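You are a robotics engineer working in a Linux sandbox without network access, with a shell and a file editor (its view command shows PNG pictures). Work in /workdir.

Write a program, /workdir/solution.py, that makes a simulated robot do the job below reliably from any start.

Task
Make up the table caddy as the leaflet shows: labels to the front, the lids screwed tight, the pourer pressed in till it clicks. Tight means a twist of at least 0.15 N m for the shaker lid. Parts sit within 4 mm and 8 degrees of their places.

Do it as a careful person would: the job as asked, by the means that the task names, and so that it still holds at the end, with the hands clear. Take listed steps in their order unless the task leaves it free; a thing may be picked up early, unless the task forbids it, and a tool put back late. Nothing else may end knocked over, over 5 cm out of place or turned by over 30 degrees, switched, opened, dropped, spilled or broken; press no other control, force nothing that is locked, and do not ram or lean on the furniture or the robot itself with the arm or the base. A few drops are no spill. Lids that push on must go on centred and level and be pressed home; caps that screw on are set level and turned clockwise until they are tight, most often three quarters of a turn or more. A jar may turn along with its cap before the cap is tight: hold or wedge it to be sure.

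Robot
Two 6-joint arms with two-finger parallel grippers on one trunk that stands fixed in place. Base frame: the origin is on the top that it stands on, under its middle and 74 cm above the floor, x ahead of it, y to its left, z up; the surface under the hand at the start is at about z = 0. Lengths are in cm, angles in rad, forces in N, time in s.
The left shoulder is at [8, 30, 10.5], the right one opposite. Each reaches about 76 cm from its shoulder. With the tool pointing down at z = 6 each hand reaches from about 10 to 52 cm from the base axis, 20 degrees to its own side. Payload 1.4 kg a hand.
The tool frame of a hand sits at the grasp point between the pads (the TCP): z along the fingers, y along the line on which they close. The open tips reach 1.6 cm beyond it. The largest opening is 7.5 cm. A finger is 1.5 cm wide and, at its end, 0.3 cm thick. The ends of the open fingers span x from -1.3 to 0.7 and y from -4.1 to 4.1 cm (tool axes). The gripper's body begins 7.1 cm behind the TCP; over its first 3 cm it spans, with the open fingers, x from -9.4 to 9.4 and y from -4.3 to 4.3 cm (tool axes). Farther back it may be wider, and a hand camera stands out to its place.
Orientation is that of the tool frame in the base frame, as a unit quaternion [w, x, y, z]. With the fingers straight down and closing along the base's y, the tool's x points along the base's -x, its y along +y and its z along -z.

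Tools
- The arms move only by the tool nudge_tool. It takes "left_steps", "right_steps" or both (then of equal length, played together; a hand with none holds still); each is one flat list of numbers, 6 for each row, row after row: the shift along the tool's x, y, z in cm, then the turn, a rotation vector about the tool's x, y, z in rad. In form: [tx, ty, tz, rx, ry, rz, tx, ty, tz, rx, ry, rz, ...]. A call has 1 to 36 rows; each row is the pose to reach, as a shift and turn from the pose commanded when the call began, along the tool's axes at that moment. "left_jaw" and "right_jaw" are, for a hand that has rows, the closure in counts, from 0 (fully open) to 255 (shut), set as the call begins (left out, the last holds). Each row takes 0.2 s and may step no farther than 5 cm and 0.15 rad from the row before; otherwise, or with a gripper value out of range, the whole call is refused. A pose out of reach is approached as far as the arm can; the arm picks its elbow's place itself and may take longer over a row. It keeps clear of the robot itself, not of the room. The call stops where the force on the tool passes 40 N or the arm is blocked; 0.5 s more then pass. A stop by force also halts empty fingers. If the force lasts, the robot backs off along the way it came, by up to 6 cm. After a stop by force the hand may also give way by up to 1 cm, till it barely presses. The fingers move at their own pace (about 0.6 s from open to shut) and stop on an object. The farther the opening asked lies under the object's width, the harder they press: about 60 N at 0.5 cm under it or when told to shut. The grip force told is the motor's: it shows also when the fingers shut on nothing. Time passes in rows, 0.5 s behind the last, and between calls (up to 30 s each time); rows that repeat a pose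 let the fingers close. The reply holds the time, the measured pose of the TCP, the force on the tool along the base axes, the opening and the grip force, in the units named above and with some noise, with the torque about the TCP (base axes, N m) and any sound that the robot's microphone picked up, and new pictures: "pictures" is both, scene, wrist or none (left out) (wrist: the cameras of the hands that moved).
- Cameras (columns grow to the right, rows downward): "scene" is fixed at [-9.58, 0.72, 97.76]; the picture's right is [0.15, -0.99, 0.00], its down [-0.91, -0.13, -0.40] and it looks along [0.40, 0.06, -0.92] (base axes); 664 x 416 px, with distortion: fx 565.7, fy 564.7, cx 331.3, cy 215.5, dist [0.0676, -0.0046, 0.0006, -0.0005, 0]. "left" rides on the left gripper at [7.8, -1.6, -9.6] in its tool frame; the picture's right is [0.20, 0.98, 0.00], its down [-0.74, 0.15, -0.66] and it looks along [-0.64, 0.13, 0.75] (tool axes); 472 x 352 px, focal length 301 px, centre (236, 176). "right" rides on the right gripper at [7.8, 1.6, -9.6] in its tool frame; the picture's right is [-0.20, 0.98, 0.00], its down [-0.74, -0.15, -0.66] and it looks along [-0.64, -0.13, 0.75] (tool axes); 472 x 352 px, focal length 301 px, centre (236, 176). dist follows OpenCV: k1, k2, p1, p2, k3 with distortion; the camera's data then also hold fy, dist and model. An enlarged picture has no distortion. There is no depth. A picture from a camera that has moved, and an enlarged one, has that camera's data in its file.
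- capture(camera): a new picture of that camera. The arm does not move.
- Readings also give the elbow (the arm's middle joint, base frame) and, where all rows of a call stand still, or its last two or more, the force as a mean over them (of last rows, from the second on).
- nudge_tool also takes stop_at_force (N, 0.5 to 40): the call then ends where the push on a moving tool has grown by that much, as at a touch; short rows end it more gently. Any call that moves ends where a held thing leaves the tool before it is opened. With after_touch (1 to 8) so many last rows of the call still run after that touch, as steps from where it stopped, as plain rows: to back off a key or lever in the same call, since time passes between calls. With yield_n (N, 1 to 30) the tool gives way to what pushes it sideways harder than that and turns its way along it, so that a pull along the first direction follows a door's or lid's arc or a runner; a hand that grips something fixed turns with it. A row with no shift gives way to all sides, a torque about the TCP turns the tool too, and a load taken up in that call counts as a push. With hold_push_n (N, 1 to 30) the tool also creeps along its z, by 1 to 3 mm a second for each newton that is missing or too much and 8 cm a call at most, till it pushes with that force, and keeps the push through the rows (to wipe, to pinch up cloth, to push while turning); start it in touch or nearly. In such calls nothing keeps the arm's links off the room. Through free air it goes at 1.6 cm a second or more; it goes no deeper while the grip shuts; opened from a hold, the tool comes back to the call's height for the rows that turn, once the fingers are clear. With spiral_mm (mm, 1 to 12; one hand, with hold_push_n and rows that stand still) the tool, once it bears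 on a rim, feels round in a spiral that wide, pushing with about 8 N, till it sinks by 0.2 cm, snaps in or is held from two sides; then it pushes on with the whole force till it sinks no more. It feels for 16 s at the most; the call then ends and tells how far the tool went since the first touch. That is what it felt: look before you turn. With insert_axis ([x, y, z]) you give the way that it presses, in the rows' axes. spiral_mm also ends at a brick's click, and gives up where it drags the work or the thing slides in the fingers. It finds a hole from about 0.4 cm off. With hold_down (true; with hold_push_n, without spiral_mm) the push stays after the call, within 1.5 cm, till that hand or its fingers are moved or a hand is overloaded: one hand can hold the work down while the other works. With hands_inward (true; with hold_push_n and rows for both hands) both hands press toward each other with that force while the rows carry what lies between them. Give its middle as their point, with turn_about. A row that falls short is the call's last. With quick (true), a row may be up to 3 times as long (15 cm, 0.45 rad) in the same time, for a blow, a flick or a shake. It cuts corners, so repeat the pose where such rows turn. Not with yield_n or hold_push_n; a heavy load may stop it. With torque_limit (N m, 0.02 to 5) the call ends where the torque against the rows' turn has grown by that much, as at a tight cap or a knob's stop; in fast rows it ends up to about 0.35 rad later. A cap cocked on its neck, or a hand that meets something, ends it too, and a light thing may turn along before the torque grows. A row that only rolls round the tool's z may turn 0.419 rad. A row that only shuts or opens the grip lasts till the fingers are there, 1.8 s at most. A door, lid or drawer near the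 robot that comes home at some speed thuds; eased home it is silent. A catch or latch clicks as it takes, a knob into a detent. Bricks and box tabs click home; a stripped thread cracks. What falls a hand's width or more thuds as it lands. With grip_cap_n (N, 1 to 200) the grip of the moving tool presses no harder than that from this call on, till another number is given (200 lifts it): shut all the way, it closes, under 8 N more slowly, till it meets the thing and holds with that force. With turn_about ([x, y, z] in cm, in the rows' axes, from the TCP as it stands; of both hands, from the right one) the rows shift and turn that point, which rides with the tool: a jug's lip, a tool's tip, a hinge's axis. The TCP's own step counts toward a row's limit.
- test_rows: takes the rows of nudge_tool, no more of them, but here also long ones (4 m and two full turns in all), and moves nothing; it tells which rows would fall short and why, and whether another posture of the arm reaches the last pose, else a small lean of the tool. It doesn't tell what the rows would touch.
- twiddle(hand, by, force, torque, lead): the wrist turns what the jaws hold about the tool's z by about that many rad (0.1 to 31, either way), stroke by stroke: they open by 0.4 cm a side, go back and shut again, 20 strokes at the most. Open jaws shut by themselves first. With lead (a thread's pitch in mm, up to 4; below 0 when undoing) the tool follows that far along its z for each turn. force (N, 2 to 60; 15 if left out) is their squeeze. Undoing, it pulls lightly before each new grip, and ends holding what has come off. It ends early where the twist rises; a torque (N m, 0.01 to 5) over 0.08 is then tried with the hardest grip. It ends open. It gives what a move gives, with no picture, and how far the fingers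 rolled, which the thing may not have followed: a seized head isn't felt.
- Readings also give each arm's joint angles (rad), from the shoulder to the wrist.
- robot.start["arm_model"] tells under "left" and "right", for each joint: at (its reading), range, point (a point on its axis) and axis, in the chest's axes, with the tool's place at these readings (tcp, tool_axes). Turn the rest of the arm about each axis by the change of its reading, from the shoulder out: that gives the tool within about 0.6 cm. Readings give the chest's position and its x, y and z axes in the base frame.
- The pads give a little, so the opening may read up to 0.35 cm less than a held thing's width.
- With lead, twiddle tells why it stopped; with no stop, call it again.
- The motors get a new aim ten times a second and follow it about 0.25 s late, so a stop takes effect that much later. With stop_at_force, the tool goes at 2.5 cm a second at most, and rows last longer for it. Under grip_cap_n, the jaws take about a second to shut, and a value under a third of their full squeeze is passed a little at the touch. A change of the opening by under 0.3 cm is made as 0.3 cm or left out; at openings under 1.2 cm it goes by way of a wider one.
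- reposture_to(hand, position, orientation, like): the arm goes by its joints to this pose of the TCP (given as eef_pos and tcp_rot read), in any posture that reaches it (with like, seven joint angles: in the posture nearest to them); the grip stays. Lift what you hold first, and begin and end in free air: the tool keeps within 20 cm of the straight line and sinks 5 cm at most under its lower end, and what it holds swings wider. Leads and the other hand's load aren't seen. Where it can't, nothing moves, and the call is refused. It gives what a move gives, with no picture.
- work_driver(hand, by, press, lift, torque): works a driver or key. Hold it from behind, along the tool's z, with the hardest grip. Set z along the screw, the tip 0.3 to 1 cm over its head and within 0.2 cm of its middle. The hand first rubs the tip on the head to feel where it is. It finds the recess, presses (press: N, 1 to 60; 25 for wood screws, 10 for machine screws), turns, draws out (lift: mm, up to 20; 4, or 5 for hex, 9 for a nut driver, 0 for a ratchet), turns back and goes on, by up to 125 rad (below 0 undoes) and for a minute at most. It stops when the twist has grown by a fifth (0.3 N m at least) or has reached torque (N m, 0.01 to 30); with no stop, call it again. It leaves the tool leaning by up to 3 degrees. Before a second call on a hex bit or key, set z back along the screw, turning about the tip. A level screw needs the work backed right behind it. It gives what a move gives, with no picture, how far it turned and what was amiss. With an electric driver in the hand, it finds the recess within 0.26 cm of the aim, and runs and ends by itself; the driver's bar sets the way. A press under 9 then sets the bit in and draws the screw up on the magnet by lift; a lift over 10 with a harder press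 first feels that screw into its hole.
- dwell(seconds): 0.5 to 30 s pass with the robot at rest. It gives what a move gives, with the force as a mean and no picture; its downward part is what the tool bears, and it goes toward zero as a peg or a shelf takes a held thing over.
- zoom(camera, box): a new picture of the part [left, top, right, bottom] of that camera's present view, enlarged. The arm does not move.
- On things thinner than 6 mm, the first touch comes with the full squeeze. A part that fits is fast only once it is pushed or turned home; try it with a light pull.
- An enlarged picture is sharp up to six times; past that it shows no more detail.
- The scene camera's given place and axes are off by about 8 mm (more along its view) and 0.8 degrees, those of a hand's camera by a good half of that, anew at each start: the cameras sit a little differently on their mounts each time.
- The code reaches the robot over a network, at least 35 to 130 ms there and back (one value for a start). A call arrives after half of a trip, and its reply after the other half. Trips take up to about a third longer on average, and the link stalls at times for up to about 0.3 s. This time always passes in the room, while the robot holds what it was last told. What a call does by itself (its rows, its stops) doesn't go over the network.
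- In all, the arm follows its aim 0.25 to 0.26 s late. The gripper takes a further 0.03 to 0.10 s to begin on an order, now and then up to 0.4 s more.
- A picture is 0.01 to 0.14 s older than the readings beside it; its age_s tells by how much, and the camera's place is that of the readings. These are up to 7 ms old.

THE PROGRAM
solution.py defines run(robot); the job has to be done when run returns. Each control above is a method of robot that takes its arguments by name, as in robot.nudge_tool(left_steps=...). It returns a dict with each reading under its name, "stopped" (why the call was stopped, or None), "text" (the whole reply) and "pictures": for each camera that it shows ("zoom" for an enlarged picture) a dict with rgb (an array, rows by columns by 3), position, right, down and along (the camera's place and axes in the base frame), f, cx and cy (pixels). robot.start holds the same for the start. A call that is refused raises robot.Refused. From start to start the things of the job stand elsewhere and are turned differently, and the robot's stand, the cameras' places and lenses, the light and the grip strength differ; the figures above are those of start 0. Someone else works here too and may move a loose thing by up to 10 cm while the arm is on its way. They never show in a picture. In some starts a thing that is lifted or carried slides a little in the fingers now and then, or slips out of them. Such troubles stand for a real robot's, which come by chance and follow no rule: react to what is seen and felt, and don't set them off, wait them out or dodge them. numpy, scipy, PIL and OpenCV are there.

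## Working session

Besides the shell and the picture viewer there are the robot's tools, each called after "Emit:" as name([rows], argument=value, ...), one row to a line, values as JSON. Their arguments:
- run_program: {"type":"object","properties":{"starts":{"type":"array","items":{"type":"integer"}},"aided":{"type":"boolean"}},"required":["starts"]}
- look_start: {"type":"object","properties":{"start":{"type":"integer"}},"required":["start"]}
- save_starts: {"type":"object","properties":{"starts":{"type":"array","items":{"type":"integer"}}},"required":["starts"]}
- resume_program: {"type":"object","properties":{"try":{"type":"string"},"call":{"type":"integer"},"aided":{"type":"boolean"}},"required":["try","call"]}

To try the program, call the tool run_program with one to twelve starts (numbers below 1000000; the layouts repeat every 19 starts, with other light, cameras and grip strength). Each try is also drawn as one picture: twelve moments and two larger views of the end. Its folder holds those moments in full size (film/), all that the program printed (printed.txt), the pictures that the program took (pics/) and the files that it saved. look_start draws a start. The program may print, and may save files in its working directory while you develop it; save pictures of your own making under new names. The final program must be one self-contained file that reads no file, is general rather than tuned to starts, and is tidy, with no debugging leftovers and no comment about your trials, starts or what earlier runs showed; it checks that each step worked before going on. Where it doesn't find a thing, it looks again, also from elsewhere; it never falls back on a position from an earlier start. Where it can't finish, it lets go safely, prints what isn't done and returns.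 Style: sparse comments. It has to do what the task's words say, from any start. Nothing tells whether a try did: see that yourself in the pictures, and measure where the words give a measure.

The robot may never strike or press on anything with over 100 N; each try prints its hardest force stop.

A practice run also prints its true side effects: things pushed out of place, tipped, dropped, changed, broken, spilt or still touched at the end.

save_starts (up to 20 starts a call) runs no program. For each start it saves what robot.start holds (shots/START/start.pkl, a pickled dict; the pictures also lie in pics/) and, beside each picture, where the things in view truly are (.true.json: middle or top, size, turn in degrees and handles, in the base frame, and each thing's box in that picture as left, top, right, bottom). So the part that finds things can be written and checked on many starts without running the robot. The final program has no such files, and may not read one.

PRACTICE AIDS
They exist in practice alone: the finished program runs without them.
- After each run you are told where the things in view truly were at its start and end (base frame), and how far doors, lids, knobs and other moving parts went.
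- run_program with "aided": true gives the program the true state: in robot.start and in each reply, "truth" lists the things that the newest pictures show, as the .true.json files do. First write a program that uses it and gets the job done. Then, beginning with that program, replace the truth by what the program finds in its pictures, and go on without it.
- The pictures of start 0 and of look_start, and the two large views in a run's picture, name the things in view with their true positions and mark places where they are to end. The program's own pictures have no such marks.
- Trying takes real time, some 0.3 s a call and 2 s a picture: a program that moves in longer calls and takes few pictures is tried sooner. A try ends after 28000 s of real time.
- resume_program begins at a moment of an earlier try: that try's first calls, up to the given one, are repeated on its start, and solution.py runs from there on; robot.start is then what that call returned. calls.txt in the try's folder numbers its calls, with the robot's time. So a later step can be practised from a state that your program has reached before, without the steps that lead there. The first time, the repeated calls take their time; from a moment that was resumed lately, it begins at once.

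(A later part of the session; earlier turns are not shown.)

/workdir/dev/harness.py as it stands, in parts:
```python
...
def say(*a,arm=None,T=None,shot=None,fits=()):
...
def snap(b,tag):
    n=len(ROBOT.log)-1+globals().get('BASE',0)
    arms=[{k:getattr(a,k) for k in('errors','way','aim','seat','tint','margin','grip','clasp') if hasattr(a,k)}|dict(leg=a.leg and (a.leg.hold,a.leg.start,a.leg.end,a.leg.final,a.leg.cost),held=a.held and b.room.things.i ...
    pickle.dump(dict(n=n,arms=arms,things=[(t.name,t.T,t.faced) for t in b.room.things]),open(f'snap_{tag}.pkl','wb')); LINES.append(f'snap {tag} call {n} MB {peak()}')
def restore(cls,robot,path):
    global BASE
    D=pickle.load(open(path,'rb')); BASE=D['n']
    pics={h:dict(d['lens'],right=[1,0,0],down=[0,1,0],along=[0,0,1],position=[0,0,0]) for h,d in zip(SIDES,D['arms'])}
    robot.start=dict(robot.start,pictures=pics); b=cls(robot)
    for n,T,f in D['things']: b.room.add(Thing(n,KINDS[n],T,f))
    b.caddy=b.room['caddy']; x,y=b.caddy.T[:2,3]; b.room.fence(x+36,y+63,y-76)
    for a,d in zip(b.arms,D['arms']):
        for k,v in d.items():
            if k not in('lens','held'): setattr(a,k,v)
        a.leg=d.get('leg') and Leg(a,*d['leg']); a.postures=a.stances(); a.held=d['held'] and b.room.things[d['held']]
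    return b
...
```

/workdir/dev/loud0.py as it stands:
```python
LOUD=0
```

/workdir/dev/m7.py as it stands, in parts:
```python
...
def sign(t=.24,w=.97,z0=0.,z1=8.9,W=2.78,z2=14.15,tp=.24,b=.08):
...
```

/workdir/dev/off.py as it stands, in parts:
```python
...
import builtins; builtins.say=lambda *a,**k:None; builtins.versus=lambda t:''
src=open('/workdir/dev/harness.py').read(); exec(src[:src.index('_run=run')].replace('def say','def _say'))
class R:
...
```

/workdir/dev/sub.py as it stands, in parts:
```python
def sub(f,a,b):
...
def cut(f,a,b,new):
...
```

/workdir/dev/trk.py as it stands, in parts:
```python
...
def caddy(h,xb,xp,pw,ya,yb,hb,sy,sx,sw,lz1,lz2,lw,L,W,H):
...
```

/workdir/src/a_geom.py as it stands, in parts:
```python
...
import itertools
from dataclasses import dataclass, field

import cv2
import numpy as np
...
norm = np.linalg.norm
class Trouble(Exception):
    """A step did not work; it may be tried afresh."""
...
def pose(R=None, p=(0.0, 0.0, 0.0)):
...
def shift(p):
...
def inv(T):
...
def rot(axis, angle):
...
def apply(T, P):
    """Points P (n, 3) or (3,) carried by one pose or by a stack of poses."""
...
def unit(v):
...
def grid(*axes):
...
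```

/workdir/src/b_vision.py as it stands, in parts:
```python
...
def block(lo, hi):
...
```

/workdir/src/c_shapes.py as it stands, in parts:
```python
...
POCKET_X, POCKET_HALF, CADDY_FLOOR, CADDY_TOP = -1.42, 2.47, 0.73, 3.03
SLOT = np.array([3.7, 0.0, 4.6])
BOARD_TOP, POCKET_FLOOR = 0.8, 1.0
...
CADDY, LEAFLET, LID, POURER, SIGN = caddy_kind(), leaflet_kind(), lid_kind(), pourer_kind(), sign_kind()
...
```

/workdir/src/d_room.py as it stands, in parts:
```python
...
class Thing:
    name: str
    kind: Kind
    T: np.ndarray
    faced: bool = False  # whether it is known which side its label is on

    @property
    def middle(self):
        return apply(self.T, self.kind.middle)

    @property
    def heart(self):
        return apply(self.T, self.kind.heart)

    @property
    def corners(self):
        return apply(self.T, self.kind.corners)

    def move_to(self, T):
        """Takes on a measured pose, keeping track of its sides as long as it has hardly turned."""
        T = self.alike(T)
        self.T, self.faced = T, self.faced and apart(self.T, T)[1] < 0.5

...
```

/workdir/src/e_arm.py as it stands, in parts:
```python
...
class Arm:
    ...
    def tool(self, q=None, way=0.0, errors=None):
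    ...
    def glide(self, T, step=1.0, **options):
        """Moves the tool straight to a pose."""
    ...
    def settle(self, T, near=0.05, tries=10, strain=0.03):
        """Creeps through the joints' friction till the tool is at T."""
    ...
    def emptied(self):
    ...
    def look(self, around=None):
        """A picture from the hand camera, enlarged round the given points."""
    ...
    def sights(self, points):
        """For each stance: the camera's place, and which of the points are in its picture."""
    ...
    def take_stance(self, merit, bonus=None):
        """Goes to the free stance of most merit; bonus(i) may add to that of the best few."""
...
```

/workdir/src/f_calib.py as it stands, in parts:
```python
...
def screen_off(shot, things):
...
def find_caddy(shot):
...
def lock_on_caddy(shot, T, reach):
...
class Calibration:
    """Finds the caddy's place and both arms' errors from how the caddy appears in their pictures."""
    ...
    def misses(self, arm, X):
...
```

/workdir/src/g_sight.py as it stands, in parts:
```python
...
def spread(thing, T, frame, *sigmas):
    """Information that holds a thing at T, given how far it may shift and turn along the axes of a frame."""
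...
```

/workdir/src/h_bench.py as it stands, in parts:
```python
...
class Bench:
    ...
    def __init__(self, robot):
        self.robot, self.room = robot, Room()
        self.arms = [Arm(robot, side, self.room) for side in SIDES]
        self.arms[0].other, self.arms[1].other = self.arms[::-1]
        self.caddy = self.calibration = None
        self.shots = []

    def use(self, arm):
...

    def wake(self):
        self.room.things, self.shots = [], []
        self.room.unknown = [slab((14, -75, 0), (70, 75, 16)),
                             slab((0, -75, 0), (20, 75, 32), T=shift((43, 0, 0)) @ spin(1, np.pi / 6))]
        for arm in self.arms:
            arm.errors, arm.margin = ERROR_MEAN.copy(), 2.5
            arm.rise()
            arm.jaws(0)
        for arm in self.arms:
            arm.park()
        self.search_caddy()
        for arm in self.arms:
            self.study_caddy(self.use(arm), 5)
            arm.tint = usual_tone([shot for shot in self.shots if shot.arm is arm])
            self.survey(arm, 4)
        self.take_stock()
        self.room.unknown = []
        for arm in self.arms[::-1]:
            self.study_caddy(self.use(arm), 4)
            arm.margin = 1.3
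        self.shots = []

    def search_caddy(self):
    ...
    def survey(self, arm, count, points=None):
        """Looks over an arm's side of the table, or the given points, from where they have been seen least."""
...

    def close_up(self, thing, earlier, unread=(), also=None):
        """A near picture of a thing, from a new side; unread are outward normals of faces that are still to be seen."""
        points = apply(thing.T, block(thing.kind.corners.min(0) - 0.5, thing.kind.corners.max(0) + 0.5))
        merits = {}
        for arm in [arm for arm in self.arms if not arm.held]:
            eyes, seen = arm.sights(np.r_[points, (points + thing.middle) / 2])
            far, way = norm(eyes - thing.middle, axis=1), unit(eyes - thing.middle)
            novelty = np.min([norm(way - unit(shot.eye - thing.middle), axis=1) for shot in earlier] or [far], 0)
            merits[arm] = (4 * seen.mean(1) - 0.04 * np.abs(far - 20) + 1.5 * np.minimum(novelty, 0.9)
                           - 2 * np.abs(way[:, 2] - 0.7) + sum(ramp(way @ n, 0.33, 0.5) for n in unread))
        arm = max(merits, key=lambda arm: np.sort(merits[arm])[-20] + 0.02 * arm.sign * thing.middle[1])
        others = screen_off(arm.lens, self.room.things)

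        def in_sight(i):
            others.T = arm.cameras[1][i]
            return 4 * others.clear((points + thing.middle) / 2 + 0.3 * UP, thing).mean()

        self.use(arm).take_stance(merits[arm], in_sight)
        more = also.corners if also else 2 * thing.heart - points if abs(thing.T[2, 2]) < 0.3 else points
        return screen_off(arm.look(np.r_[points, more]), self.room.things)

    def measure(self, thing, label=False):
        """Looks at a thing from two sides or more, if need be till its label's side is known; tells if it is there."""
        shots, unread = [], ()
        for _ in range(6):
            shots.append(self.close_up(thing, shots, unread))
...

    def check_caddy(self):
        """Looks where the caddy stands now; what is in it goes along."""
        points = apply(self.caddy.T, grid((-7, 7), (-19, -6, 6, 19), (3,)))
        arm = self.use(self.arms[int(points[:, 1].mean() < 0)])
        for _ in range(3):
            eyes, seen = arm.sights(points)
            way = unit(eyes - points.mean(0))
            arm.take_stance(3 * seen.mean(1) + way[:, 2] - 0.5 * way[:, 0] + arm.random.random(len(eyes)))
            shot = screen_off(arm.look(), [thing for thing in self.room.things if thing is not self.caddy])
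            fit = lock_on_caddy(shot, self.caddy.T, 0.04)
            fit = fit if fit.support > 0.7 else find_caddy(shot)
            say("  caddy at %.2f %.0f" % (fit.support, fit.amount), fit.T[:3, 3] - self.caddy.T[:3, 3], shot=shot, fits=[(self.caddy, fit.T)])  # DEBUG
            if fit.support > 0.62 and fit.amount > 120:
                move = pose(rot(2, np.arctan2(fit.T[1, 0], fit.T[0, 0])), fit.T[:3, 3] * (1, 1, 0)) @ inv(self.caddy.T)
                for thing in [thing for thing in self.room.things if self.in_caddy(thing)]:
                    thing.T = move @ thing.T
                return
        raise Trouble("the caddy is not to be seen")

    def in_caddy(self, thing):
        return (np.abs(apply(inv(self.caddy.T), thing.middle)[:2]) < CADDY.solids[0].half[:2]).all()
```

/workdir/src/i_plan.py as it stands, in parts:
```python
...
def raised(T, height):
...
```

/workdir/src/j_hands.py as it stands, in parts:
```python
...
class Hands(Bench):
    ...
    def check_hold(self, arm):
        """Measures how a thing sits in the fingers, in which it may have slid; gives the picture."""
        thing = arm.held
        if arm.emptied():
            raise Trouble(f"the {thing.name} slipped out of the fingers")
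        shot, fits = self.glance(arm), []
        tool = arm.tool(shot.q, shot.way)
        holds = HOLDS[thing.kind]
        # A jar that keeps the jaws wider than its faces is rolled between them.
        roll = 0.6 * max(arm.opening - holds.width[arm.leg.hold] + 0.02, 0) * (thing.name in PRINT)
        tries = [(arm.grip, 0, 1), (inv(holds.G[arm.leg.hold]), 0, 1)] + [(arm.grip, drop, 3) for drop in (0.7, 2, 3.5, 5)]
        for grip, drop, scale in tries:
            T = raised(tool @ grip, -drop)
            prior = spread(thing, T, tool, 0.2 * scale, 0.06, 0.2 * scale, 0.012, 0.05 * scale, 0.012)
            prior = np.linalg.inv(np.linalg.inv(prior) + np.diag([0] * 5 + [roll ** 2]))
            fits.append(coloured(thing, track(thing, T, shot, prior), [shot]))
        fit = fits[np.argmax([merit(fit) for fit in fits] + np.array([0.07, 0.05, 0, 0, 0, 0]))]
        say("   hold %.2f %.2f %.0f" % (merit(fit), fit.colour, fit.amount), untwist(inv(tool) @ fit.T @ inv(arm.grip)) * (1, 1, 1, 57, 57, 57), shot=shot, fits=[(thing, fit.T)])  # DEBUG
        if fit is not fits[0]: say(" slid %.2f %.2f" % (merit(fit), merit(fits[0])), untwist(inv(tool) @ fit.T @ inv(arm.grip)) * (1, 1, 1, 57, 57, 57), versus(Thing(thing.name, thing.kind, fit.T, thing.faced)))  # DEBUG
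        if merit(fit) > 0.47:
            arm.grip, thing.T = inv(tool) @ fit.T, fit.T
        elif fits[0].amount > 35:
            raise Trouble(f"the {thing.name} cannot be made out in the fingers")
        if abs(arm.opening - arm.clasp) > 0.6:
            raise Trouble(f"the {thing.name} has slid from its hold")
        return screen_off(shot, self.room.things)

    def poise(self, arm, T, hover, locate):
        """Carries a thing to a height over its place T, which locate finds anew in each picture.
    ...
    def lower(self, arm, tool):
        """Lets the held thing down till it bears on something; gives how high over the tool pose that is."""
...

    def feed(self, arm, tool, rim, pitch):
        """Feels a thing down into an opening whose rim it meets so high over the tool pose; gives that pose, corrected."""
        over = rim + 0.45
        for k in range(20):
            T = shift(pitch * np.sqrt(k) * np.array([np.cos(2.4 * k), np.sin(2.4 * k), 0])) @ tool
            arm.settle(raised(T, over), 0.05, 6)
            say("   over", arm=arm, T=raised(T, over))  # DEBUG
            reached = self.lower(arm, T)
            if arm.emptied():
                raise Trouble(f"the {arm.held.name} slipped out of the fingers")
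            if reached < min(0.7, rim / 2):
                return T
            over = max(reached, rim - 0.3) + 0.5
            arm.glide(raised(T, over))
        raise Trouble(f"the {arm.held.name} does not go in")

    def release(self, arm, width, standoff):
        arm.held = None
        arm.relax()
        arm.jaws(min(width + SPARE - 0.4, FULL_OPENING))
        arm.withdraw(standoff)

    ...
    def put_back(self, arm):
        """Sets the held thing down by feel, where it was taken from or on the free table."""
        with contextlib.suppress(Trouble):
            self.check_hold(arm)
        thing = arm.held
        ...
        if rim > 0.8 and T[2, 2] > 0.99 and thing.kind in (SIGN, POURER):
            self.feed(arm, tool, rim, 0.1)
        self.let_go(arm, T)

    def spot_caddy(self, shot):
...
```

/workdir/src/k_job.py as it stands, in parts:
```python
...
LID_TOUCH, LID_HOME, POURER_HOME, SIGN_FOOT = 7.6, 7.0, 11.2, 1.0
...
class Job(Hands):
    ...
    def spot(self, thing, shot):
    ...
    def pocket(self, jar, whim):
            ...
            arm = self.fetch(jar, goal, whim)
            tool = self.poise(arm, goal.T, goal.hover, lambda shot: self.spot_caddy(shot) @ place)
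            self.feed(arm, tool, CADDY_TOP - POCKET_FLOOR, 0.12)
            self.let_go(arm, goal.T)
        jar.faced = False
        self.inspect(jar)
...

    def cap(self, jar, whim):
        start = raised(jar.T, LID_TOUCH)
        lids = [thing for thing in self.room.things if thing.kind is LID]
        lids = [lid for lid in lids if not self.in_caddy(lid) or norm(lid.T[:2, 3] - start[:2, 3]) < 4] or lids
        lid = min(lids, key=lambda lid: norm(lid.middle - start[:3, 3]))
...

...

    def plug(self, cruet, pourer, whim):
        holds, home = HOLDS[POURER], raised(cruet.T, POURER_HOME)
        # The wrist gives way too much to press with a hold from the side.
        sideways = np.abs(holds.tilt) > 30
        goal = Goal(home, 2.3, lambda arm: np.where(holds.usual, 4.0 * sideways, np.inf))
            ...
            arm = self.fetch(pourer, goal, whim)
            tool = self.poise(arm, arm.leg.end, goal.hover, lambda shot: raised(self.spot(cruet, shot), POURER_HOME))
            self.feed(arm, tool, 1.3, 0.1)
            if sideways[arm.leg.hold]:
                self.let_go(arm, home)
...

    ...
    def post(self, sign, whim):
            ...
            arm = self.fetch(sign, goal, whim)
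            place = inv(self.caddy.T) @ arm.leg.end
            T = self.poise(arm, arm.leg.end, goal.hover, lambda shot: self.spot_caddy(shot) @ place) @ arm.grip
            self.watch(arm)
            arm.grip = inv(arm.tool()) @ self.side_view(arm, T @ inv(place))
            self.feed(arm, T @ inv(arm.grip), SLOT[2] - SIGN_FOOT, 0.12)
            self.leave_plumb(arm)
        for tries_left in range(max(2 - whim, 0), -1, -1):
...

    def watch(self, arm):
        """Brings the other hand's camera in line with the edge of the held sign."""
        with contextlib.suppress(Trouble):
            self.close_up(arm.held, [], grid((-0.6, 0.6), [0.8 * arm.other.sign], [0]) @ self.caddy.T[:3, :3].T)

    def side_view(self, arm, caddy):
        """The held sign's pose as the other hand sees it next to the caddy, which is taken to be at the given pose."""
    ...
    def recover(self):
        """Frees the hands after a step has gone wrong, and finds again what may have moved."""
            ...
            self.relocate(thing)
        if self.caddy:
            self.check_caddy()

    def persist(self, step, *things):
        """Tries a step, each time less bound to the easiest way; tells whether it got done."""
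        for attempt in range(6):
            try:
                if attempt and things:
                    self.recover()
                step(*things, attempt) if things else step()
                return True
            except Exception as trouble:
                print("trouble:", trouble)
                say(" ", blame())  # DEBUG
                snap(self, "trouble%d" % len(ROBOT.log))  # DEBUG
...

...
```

```bash
cd /workdir && cat dev/sub.py && python - <<'E'
import sys; sys.path.insert(0,'dev')
from sub import *
sub('src/j_hands.py','''        tries = [(arm.grip, 0, 1), (inv(holds.G[arm.leg.hold]), 0, 1)] + [(arm.grip, drop, 3) for drop in (0.7, 2, 3.5, 5)]
        for grip, drop, scale in tries:
            T = raised(tool @ grip, -drop)
            prior = spread(thing, T, tool, 0.2 * scale, 0.06, 0.2 * scale, 0.012, 0.05 * scale, 0.012)
''','''        # A slight swing of the flat sign does not show from here.
        swing = 0.002 if thing.kind is SIGN else 0.05
        tries = [(raised(tool @ grip, 0), 0.2, swing) for grip in (arm.grip, inv(holds.G[arm.leg.hold]))]
        tries += [(raised(tool @ arm.grip, -drop), 0.6, 0.15) for drop in (0.7, 2, 3.5, 5)]
        for T, slide, swing in tries:
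            prior = spread(thing, T, tool, slide, 0.06, slide, 0.012, swing, 0.012)
'''.replace('raised(tool @ grip, 0)','tool @ grip'))
cut('src/j_hands.py','    def feed(','    def release(','''    def feed(self, arm, aim, rim, pitch):
        """Feels the held thing down into an opening whose rim it meets so high over its place.

        aim() gives the tool's pose for that place; it is asked anew after every few misses.
        """
        for k in range(24):
            if k % 4 == 0:
                T = tool = aim()
                over = rim + 0.45
            else:
                T = shift(pitch * np.sqrt(k) * np.array([np.cos(2.4 * k), np.sin(2.4 * k), 0])) @ tool
            arm.settle(raised(T, over), 0.05, 6)
            say("   over", arm=arm, T=raised(T, over))  # DEBUG
            reached = self.lower(arm, T)
            if arm.emptied():
                raise Trouble(f"the {arm.held.name} slipped out of the fingers")
            if reached < min(0.7, rim / 2):
                return
            over = max(reached, rim - 0.3) + 0.5
            arm.glide(raised(T, over))
        raise Trouble(f"the {arm.held.name} does not go in")

''')
sub('src/j_hands.py','self.feed(arm, tool, rim, 0.1)','self.feed(arm, lambda: tool, rim, 0.1)')
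sub('src/k_job.py','''            tool = self.poise(arm, goal.T, goal.hover, lambda shot: self.spot_caddy(shot) @ place)
            self.feed(arm, tool, CADDY_TOP - POCKET_FLOOR, 0.12)
''','''            aim = partial(self.poise, arm, goal.T, goal.hover, lambda shot: self.spot_caddy(shot) @ place)
            self.feed(arm, aim, CADDY_TOP - POCKET_FLOOR, 0.12)
''')
sub('src/k_job.py','''            tool = self.poise(arm, arm.leg.end, goal.hover, lambda shot: raised(self.spot(cruet, shot), POURER_HOME))
            self.feed(arm, tool, 1.3, 0.1)
''','''            aim = partial(self.poise, arm, arm.leg.end, goal.hover, lambda shot: raised(self.spot(cruet, shot), POURER_HOME))
            self.feed(arm, aim, 1.3, 0.1)
''')
sub('src/k_job.py','''            place = inv(self.caddy.T) @ arm.leg.end
            T = self.poise(arm, arm.leg.end, goal.hover, lambda shot: self.spot_caddy(shot) @ place) @ arm.grip
            self.watch(arm)
            arm.grip = inv(arm.tool()) @ self.side_view(arm, T @ inv(place))
            self.feed(arm, T @ inv(arm.grip), SLOT[2] - SIGN_FOOT, 0.12)
''','''            self.feed(arm, partial(self.line_up, arm, goal.hover), SLOT[2] - SIGN_FOOT, 0.12)
''')
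sub('src/k_job.py','''    def watch(self, arm):
        """Brings the other hand's camera in line with the edge of the held sign."""
        with contextlib.suppress(Trouble):
            self.close_up(arm.held, [], grid((-0.6, 0.6), [0.8 * arm.other.sign], [0]) @ self.caddy.T[:3, :3].T)
''','''    def line_up(self, arm, hover):
        """Holds the sign over its slot; gives the tool's pose that puts it in."""
        place = inv(self.caddy.T) @ arm.leg.end
        T = self.poise(arm, arm.leg.end, hover, lambda shot: self.spot_caddy(shot) @ place) @ arm.grip
        self.watch(arm)
        arm.grip = inv(arm.tool()) @ self.side_view(arm, T @ inv(place))
        return T @ inv(arm.grip)

    def watch(self, arm):
        """Brings the other hand's camera in line with the edge of the held sign."""
        with contextlib.suppress(Trouble):
            self.come_near(arm.held, [], grid((-0.6, 0.6), [0.8 * arm.other.sign], [0]) @ self.caddy.T[:3, :3].T)
''')
sub('src/a_geom.py','from dataclasses import dataclass, field\n','from dataclasses import dataclass, field\nfrom functools import partial\n')
sub('src/h_bench.py','''    def close_up(self, thing, earlier, unread=(), also=None):
        """A near picture of a thing, from a new side; unread are outward normals of faces that are still to be seen."""
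        points = apply(thing.T, block(thing.kind.corners.min(0) - 0.5, thing.kind.corners.max(0) + 0.5))
        merits = {}
''','''    def come_near(self, thing, earlier, unread):
        """Gives a free arm, brought to see a thing from a new side; unread are normals of faces that are still to be seen."""
        points, merits = thing.bounds, {}
''')
sub('src/h_bench.py','''        self.use(arm).take_stance(merits[arm], in_sight)
        more = also.corners if also else 2 * thing.heart - points if abs(thing.T[2, 2]) < 0.3 else points
        return screen_off(arm.look(np.r_[points, more]), self.room.things)
''','''        self.use(arm).take_stance(merits[arm], in_sight)
        return arm

    def close_up(self, thing, earlier, unread=(), also=None):
        points = thing.bounds
        more = also.corners if also else 2 * thing.heart - points if abs(thing.T[2, 2]) < 0.3 else points
        return screen_off(self.come_near(thing, earlier, unread).look(np.r_[points, more]), self.room.things)
''')
sub('src/d_room.py','''    def move_to(self, T):''','''    @property
    def bounds(self):
        return apply(self.T, block(self.kind.corners.min(0) - 0.5, self.kind.corners.max(0) + 0.5))

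    def move_to(self, T):''')
cut('src/h_bench.py','    def check_caddy(','    def in_caddy(','''    def check_caddy(self):
        """Looks where the caddy stands now, from where the arms were calibrated; what is in it goes along."""
        points = apply(self.caddy.T, grid((-7, 7), (-19, -6, 6, 19), (3,)))
        for arm in self.arms[::-1 if points[:, 1].mean() < 0 else 1] * 2:
            eyes, seen = arm.sights(points)
            way = unit(eyes - points.mean(0))
            strange = np.min([norm(arm.postures - q, axis=1) for q, *_ in self.calibration.sightings[arm]], 0)
            self.use(arm).take_stance(3 * seen.mean(1) + way[:, 2] - 0.5 * way[:, 0] - 5 * strange + arm.random.random(len(eyes)))
            shot = screen_off(arm.look(), [thing for thing in self.room.things if thing is not self.caddy])
            fit = lock_on_caddy(shot, self.caddy.T, 0.04)
            fit = fit if fit.support > 0.7 else find_caddy(shot)
            say("  caddy at %.2f %.0f" % (fit.support, fit.amount), fit.T[:3, 3] - self.caddy.T[:3, 3], shot=shot, fits=[(self.caddy, fit.T)])  # DEBUG
            if fit.support > 0.62 and fit.amount > 120:
                move = pose(rot(2, np.arctan2(fit.T[1, 0], fit.T[0, 0])), fit.T[:3, 3] * (1, 1, 0)) @ inv(self.caddy.T)
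                if norm(apply(move, points) - points, axis=1).max() > 0.4:
                    for thing in [thing for thing in self.room.things if self.in_caddy(thing)]:
                        thing.T = move @ thing.T
                return
        raise Trouble("the caddy is not to be seen")

''')
sub('src/h_bench.py','''        self.caddy = self.calibration = None
        self.shots = []
''','''        self.caddy = self.calibration = None
        self.shots, self.awake = [], False
''')
sub('src/h_bench.py','''    def wake(self):
        self.room.things, self.shots = [], []
''','''    def wake(self, attempt):
        """Calibrates the arms and finds all things, keeping high over the table till then."""
        self.room.things, self.shots = [], []
''')
sub('src/h_bench.py','self.survey(arm, 4)','self.survey(arm, min(4 + attempt, 6))')
sub('src/h_bench.py','''            arm.margin = 1.3
        self.shots = []
''','''            arm.margin = 1.3
        self.shots, self.awake = [], True
''')
sub('src/k_job.py','''        if self.caddy:
            self.check_caddy()''','''        if self.awake:
            self.check_caddy()''')
sub('src/k_job.py','''        for attempt in range(6):
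            try:
                if attempt and things:
                    self.recover()
                step(*things, attempt) if things else step()
                return True
            except Exception as trouble:
                print("trouble:", trouble)
''','''        for attempt in range(8):
            try:
                if attempt:
                    self.recover()
                step(*things, attempt)
                return True
            except Exception as trouble:
                print(f"setback: {trouble}")
''')
sub('dev/harness.py','''    pickle.dump(dict(n=n,arms=arms,''','''    pickle.dump(dict(n=n,arms=arms,cal=b.calibration and [b.calibration.sightings[a] for a in b.arms],''')
sub('dev/harness.py','''    for a,d in zip(b.arms,D['arms']):
''','''    b.awake=True; b.calibration=Calibration(b.arms,b.caddy)
    for a,s in zip(b.arms,D.get('cal') or [[(np.zeros(6),)]]*2): b.calibration.sightings[a]=s
    for a,d in zip(b.arms,D['arms']):
''')
E
cat src/b_vision.py
```

```text
def sub(f,a,b):
    f='/workdir/src/'+f if '/' not in f else f
    s=open(f).read(); assert s.count(a)==1,(f,a,s.count(a)); open(f,'w').write(s.replace(a,b))
def cut(f,a,b,new):
    f='/workdir/src/'+f if '/' not in f else f
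    s=open(f).read(); assert s.count(a)==1,(f,a,s.count(a)); i=s.index(a); j=s.index(b,i+1) if b else len(s); open(f,'w').write(s[:i]+new+s[j:])
from a_geom import *  # BUILD
from scipy.spatial import ConvexHull


# ---------------------------------------------------------------- shapes

def loft(rings, n=32):
    """Corners of a body with rounded-square sections, each given as (height, half width[, corner radius])."""
    a = (np.arange(n) + 0.5) * 2 * np.pi / n
    way = np.c_[np.cos(a), np.sin(a)]
    out = []
    for z, half, *corner in rings:
        r = corner[0] if corner else half
        out.append(np.c_[np.sign(way) * (half - r) + way * r, np.full(n, z)])
    return np.concatenate(out)


def block(lo, hi):
    return grid(*zip(lo, hi))


def faces_of(corners):
    return np.unique(ConvexHull(corners).equations.round(5), axis=0)


def hidden(P, eye, faces, slack=0.03):
    """Whether a convex body lies between the points and the eye."""
    depth = P @ faces[:, :3].T + faces[:, 3] + slack
    rate = (eye - P) @ faces[:, :3].T
    t = -depth / np.where(np.abs(rate) < 1e-9, 1e-9, rate)
    enter = np.where(rate <= -1e-9, t, 0.0).max(1)
    leave = np.where(rate > -1e-9, t, 1.0).min(1)
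    return np.maximum(enter, 0) < np.minimum(leave, 1)


class Shape:
    """The edges that a thing shows in a picture, as sample points, and the convex bodies that hide them."""

    def __init__(self, step):
        self.step, self.bodies = step, []
        self.P, self.D, self.N = np.zeros((0, 3)), np.zeros((0, 3)), np.zeros((0, 2, 3))
        self.crease, self.weight = np.zeros(0, bool), np.zeros(0)

    def edge(self, a, b, normals, crease, weight):
        a, b = np.asarray(a, float), np.asarray(b, float)
        n = max(1, round(norm(b - a) / self.step))
        self.P = np.r_[self.P, a + np.outer((np.arange(n) + 0.5) / n, b - a)]
        self.D = np.r_[self.D, np.tile(unit(b - a), (n, 1))]
        self.N = np.r_[self.N, np.tile(normals, (n, 1, 1))]
        self.crease = np.r_[self.crease, [crease] * n]
        self.weight = np.r_[self.weight, [weight * min(1.0, norm(b - a) / self.step)] * n]

    def line(self, points, closed=True, facing=(0, 0, 0), weight=1.0):
        points = list(points)
        for a, b in zip(points, points[1:] + points[:closed]):
            self.edge(a, b, np.array([facing, facing], float), True, weight)
        return self

    def body(self, corners, opaque=True, weight=1.0, crease=0.5):
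        hull = ConvexHull(corners)
        for i, others in enumerate(hull.neighbors):
            for k, j in enumerate(others):
                normals = hull.equations[[i, j], :3]
                bend = np.arccos(min(1.0, normals[0] @ normals[1]))
                if i < j and bend > 0.01:
                    self.edge(*corners[np.delete(hull.simplices[i], k)], normals, bend > crease, weight)
        return self.screen(corners) if opaque else self

    def screen(self, corners):
        self.bodies.append(faces_of(corners))
        return self

    def above(self, height):
        part, keep = copy.copy(self), self.P[:, 2] > height
        part.P, part.D, part.N, part.crease, part.weight = (a[keep] for a in (self.P, self.D, self.N, self.crease, self.weight))
        return part

    def facing(self, eye):
        front = ((eye[..., None, :] - self.P)[..., None, :] * self.N).sum(-1) >= 0
        return np.where(self.crease, front.any(-1), front[..., 0] != front[..., 1])

    def seen(self, eye):
        index = np.flatnonzero(self.facing(eye))
        for faces in self.bodies:
            index = index[~hidden(self.P[index], eye, faces)]
        return index


# ---------------------------------------------------------------- pictures

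class Shot:
    """A picture, the pose of its camera, and what is known to stand in its way."""

    def __init__(self, picture, T):
        self.rgb, self.T = np.asarray(picture["rgb"]), T
        self.f, self.c = float(picture["f"]), np.array([picture["cx"], picture["cy"]]) - 0.5
        self.size = np.array(self.rgb.shape[1::-1])
        self.smooth = cv2.GaussianBlur(self.rgb.astype(np.float32), (0, 0), 0.7)
        self.covered = np.zeros(self.rgb.shape[:2], np.uint8)
        self.screens, self.cache = [], {}

    @property
    def eye(self):
        return self.T[:3, 3]

    def pixels(self, Q):
        return Q[..., :2] / np.maximum(Q[..., 2:], 0.5) * self.f + self.c

    def project(self, P):
        return self.pixels(apply(inv(self.T), P))

    def rays(self, uv):
        return unit(np.c_[(uv - self.c) / self.f, np.ones(len(uv))] @ self.T[:3, :3].T)

    def at(self, image, uv):
        i = np.clip(np.rint(uv), 0, self.size - 1).astype(int)
        return image[i[..., 1], i[..., 0]]

    def sample(self, image, uv):
        uv = uv.astype(np.float32)
        return cv2.remap(image, uv[..., 0], uv[..., 1], cv2.INTER_LINEAR, borderMode=cv2.BORDER_REPLICATE)

    def open_at(self, uv):
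        return ((uv > 2) & (uv < self.size - 3)).all(-1) & (self.at(self.covered, uv) == 0)

    def cover(self, corners, grow):
        """Marks the outline of a convex body, given in the camera's frame, as hidden."""
        corners = corners[corners[:, 2] > 0.5]
        hull = cv2.convexHull(np.clip(self.pixels(corners), -9000, 9000).astype(np.int32))
        cv2.fillConvexPoly(self.covered, hull, 1)
        cv2.polylines(self.covered, [hull], True, 1, max(1, int(2 * grow * self.f)))

    def clear(self, P, but=None):
        free = np.ones(len(P), bool)
        for owner, T, faces in self.screens:
            if owner is not but:
                free &= ~hidden(apply(inv(T), P), apply(inv(T), self.eye), faces, 0.0)
        return free

    def edge_maps(self, blur):
        """For twelve directions, how clearly an edge runs across them near each pixel, up to 127."""
        if "edges" not in self.cache:
            image = np.log(self.smooth + 20)
            gx, gy = cv2.Sobel(image, -1, 1, 0) / 8, cv2.Sobel(image, -1, 0, 1) / 8
            xx, xy, yy = (gx * gx).sum(2), (gx * gy).sum(2), (gy * gy).sum(2)
            maps = []
            for c, s in zip(np.cos(np.arange(12) * np.pi / 12).tolist(), np.sin(np.arange(12) * np.pi / 12).tolist()):
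                energy = np.maximum(c * c * xx + 2 * c * s * xy + s * s * yy, 0)
                clarity = np.sqrt(energy) / (np.sqrt(energy) + 0.04) * (energy / (xx + yy + 1e-9)) ** 3
                maps.append(np.uint8(np.rint(127 * clarity)))
            self.cache["edges"] = maps
        if blur not in self.cache:
            disc = cv2.getStructuringElement(cv2.MORPH_ELLIPSE, (2 * blur + 1,) * 2)
            maps = np.array([cv2.GaussianBlur(cv2.dilate(m, disc), (0, 0), blur) for m in self.cache["edges"]])
            self.cache[blur] = (maps.view(np.int8) - np.int8(np.rint(0.8 * maps.mean(0)))) * (self.covered == 0)
        return self.cache[blur]

    def edges_across(self, uv, normal, reach):
        """Offsets and strengths of the edges met along each normal."""
        steps = np.arange(-reach - 1, reach + 1.01, 0.5)
        line = uv[:, None] + normal[:, None] * steps[:, None]
        along = (normal[:, ::-1] * (-1, 1))[:, None]
        profile = sum(self.sample(self.smooth, line + k * along) for k in (-2, -1, 0, 1, 2)) / 5
        slope = norm(profile[:, 2:] - profile[:, :-2], axis=2)
        a, b, c = slope[:, :-2], slope[:, 1:-1], slope[:, 2:]
        peak = (b >= a) & (b > c)
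        contrast = peak * b / (profile[:, 2:-2].mean(2) + 20)
        return steps[2:-2] + peak * 0.25 * (a - c) / np.minimum(a - 2 * b + c, -1e-9), contrast / (contrast + 0.04)


def image_normals(Q, D):
    t = unit(D[..., :2] * Q[..., 2:] - Q[..., :2] * D[..., 2:])
    return t[..., ::-1] * (-1, 1)


def edge_scores(shape, poses, shot, blur, most=120):
    """For many poses at once: the summed agreement with the picture's edges, and the amount in view."""
    maps, M = shot.edge_maps(blur), inv(shot.T) @ poses
    eyes = inv(M)[:, :3, 3]
    index = shape.seen(eyes.mean(0)) if eyes.std(0).max() < 6 else np.flatnonzero(shape.crease)
    total = shape.weight[index].sum()
    index = index[::len(index) // most + 1]
    weight = shape.weight[index] * total / max(shape.weight[index].sum(), 1e-9)
    score, amount = [], []
    for part in np.array_split(M, len(M) // 2000 + 1):
        Q = apply(part, shape.P[index])
        uv, n = shot.pixels(Q), image_normals(Q, shape.D[index] @ np.swapaxes(part[:, :3, :3], 1, 2))
        w = shot.open_at(uv) * (Q[..., 2] > 1) * weight
        i = np.clip(np.rint(uv), 0, shot.size - 1).astype(int)
        way = np.rint(np.arctan2(n[..., 1], n[..., 0]) * 12 / np.pi).astype(int) % 12
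        score.append((maps[way, i[..., 1], i[..., 0]] * w).sum(1) / 127)
        amount.append(w.sum(1))
    return np.concatenate(score), np.concatenate(amount)


@dataclass
class Fit:
    T: np.ndarray
    score: float = 0.0
    amount: float = 0.0
    info: np.ndarray = field(default_factory=lambda: np.zeros((6, 6)))
    colour: float = 0.0
    views: list = ()  # the pose as each picture alone shows it

    @property
    def support(self):
        return self.score / max(self.amount, 1e-9)


def stiffness(*sigmas):
    return np.diag(1.0 / np.square(sigmas))


def fit_edges(shape, T, shots, prior, widths=(4, 3, 2, 1.4, 1, 0.8), play=0.0, anchor=None, owner=None):
    """Draws a shape's pose onto the edges in the shots.

    prior is the information that holds it to the anchor pose. Each shot may be off sideways by about play,
    and in scale to match.
    """
    anchor, play = T if anchor is None else anchor, max(play, 1e-4)
    size = 6 + 3 * len(shots)
    slips, result = np.zeros(size - 6), Fit(T)
    hold = np.zeros((size, size))
    hold[:6, :6] = prior
    hold[6:, 6:] = stiffness(*np.ravel([[play * s.f / norm(s.eye - T[:3, 3])] * 2 + [play / 4] for s in shots]))
    for width in widths:
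        rows = []
        for k, shot in enumerate(shots):
            M = inv(shot.T) @ T
            index = shape.seen(inv(M)[:3, 3])
            Q = apply(M, shape.P[index])
            spread = shot.pixels(Q) - shot.pixels(apply(M, shape.P.mean(0)))
            uv = shot.pixels(Q) + slips[3 * k:3 * k + 2] + slips[3 * k + 2] * spread
            keep = shot.open_at(uv) & (Q[:, 2] > 1) & shot.clear(apply(T, shape.P[index]), owner)
            if keep.sum() < 4:
                continue
            index, Q, uv = index[keep], Q[keep], uv[keep]
            n = image_normals(Q, shape.D[index] @ M[:3, :3].T)
            g = (shot.f / Q[:, 2:] * np.c_[n, -(n * Q[:, :2]).sum(1) / Q[:, 2]]) @ M[:3, :3]
            J = np.zeros((len(n), size))
            J[:, :6] = np.c_[g, np.cross(shape.P[index], g)]
            J[:, 6 + 3 * k:9 + 3 * k] = np.c_[n, (n * spread[keep]).sum(1)]
            rows.append((J, *shot.edges_across(uv, n, int(3 * width) + 1), shape.weight[index]))
        if not rows:
            return Fit(T)
        J, offset, strength, weight = (np.concatenate(part) for part in zip(*rows))
        away, x = np.r_[untwist(inv(anchor) @ T), slips], np.zeros(size)
        for _ in range(4):
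            w = strength * np.exp(-0.5 * ((offset - (J @ x)[:, None]) / width) ** 2)
            best = w.argmax(1)[:, None]
            w, miss = np.take_along_axis(w, best, 1)[:, 0], np.take_along_axis(offset, best, 1)[:, 0]
            H = J.T @ (J * (weight * w * w)[:, None]) / width ** 2
            x = np.linalg.solve(H + hold, J.T @ (weight * w * w * miss) / width ** 2 - hold @ away)
        T, slips = T @ twist(x[:6]), slips + x[6:]
        result = Fit(T, float(weight @ w), float(weight.sum()), H[:6, :6])
    return result


def sweep(shape, T, shot, reach):
    """Poses of the shape, near T, that suit a shot whose camera may point wrongly by up to reach (rad)."""
    centre = apply(inv(shot.T) @ T, shape.P.mean(0))
    aim = twist(np.r_[0, 0, 0, unit(np.cross(UP, centre)) * np.arccos(unit(centre)[2])])
    poses, step = T[None], 5 / shot.f
    for blur, turns, rolls, depths in ((3, np.arange(-reach, reach + step, step), (-0.07, 0, 0.07), (0,)),
                                       (1, np.arange(-3, 4) * 0.4 * step, (-0.03, 0, 0.03), (-1, 0, 1))):
        moves = shot.T @ aim @ twist(grid([0], [0], depths, turns, turns, rolls)) @ inv(shot.T @ aim)
        picked = []
        for start in poses:
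            tried = moves @ start
            picked += list(tried[distinct(tried[:, :3, 3], edge_scores(shape, tried, shot, blur)[0], 1.0,
                                          4 if len(poses) == 1 else 1)])
        poses = np.array(picked)
    return poses


def distinct(points, scores, gap, count):
    """Indices of the best-scoring points that lie at least gap apart."""
    scores, out = np.array(scores, float), []
    while len(out) < count and np.isfinite(scores).any():
        out.append(int(np.nanargmax(scores)))
        scores[norm(points - points[out[-1]], axis=1) < gap] = -np.inf
    return out
```

```bash
cd /workdir && export OMP_NUM_THREADS=1 && python - <<'E'
import sys; sys.path.insert(0,'dev')
from sub import *
sub('src/k_job.py','''    def cap(self, jar, whim):
''','''    def cap(self, jar, whim):
        if whim:
            self.pocket(jar, whim)
''')
sub('src/k_job.py','''    def plug(self, cruet, pourer, whim):
''','''    def plug(self, cruet, pourer, whim):
        if whim:
            self.pocket(cruet, whim)
''')
E
python dev/jumps.py 01 02 2>/dev/null | grep SLIP | cut -c1-200; grep -l "slid\|left the tool" runs/*/lines.txt | while read f; do grep -H -B1 "slid\|left the tool" $f | cut -c1-190; done | head -60
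```

```text
024_start21 631 85 SLIP; 519 SLIP; 521-522 lid1 [36.2 21.8  8.9]->[37.5 22.1  9.2] hand 13; 523-524 lid2 [36.4 14.   8.9]->[36.5 12.8  9.2] hand 14; 525-526 lid1 [36.2 21.9  9. ]->[37.4 22.   9.2] han
029_start42 655 82 SLIP
runs/024_start21/lines.txt-84    hold 0.73 0.91 97 [ 0.05  0.02  0.03 -0.02  0.14 -0.06] #5 cheese d[-0.11 -0.02 -0.15] t1/1 y0 faced
runs/024_start21/lines.txt:85   ! stopped in row 6 (left hand): the held thing left the tool; the commanded pose is now the measured one
--
runs/024_start21/lines.txt-518    shut F [0.1, 0.0, 0.9] Mz 0.05 op 4.6 err [ 0.    0.04 -0.09] 0.2
runs/024_start21/lines.txt:519   ! stopped in row 8 (left hand): the held thing left the tool; the commanded pose is now the measured one
runs/027_start29/lines.txt-144    hold 0.66 0.95 107 [-0.54  0.18  1.68 -0.22 -8.55  0.41] #15 BAD chilli d[ 0.34  0.   -0.99] t82/90 y0 faced
runs/027_start29/lines.txt:144  slid 0.66 0.59 [-0.54  0.18  1.68 -0.22 -8.55  0.41] BAD chilli d[ 0.34  0.   -0.99] t82/90 y0 faced
runs/029_start33/lines.txt-245    hold 0.75 0.88 94 [-0.03  0.04  0.14 -0.59 -3.65  0.43] #43 oregano d[ 0.01 -0.14 -0.01] t3/1 y0 faced
runs/029_start33/lines.txt:245  slid 0.75 0.73 [-0.03  0.04  0.14 -0.59 -3.65  0.43] oregano d[ 0.01 -0.14 -0.01] t3/1 y0 faced
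runs/029_start37/lines.txt-166    hold 0.81 0.83 107 [  1.06  -0.     1.95   0.22 -12.07   0.27] #20 oregano d[ 0.3  -0.09 -0.15] t13/15 y0 faced
runs/029_start37/lines.txt:166  slid 0.81 0.45 [  1.06  -0.     1.95   0.22 -12.07   0.27] oregano d[ 0.3  -0.09 -0.15] t13/15 y0 faced
runs/029_start42/lines.txt-81    hold 0.76 0.59 115 [ 0.01  0.07 -0.03  0.    0.09  0.24] #3 cheese d[ 0.09  0.14 -0.18] t1/1 y0 faced
runs/029_start42/lines.txt:82   ! stopped in row 6 (left hand): the held thing left the tool; the commanded pose is now the measured one
--
runs/029_start42/lines.txt-190    hold 0.76 0.77 124 [-0.08 -0.09  2.13 -0.52  0.83  0.09] #27 oregano d[ 0.13 -0.14 -0.19] t1/0 y1 faced
runs/029_start42/lines.txt:190  slid 0.76 0.51 [-0.08 -0.09  2.13 -0.52  0.83  0.09] oregano d[ 0.13 -0.14 -0.19] t1/0 y1 faced
```

```bash
cd /workdir && export OMP_NUM_THREADS=1 && python dev/build.py dev/loud0.py dev/harness.py dev/inject.py && python -c "import solution"
```

```text
(no output)
```

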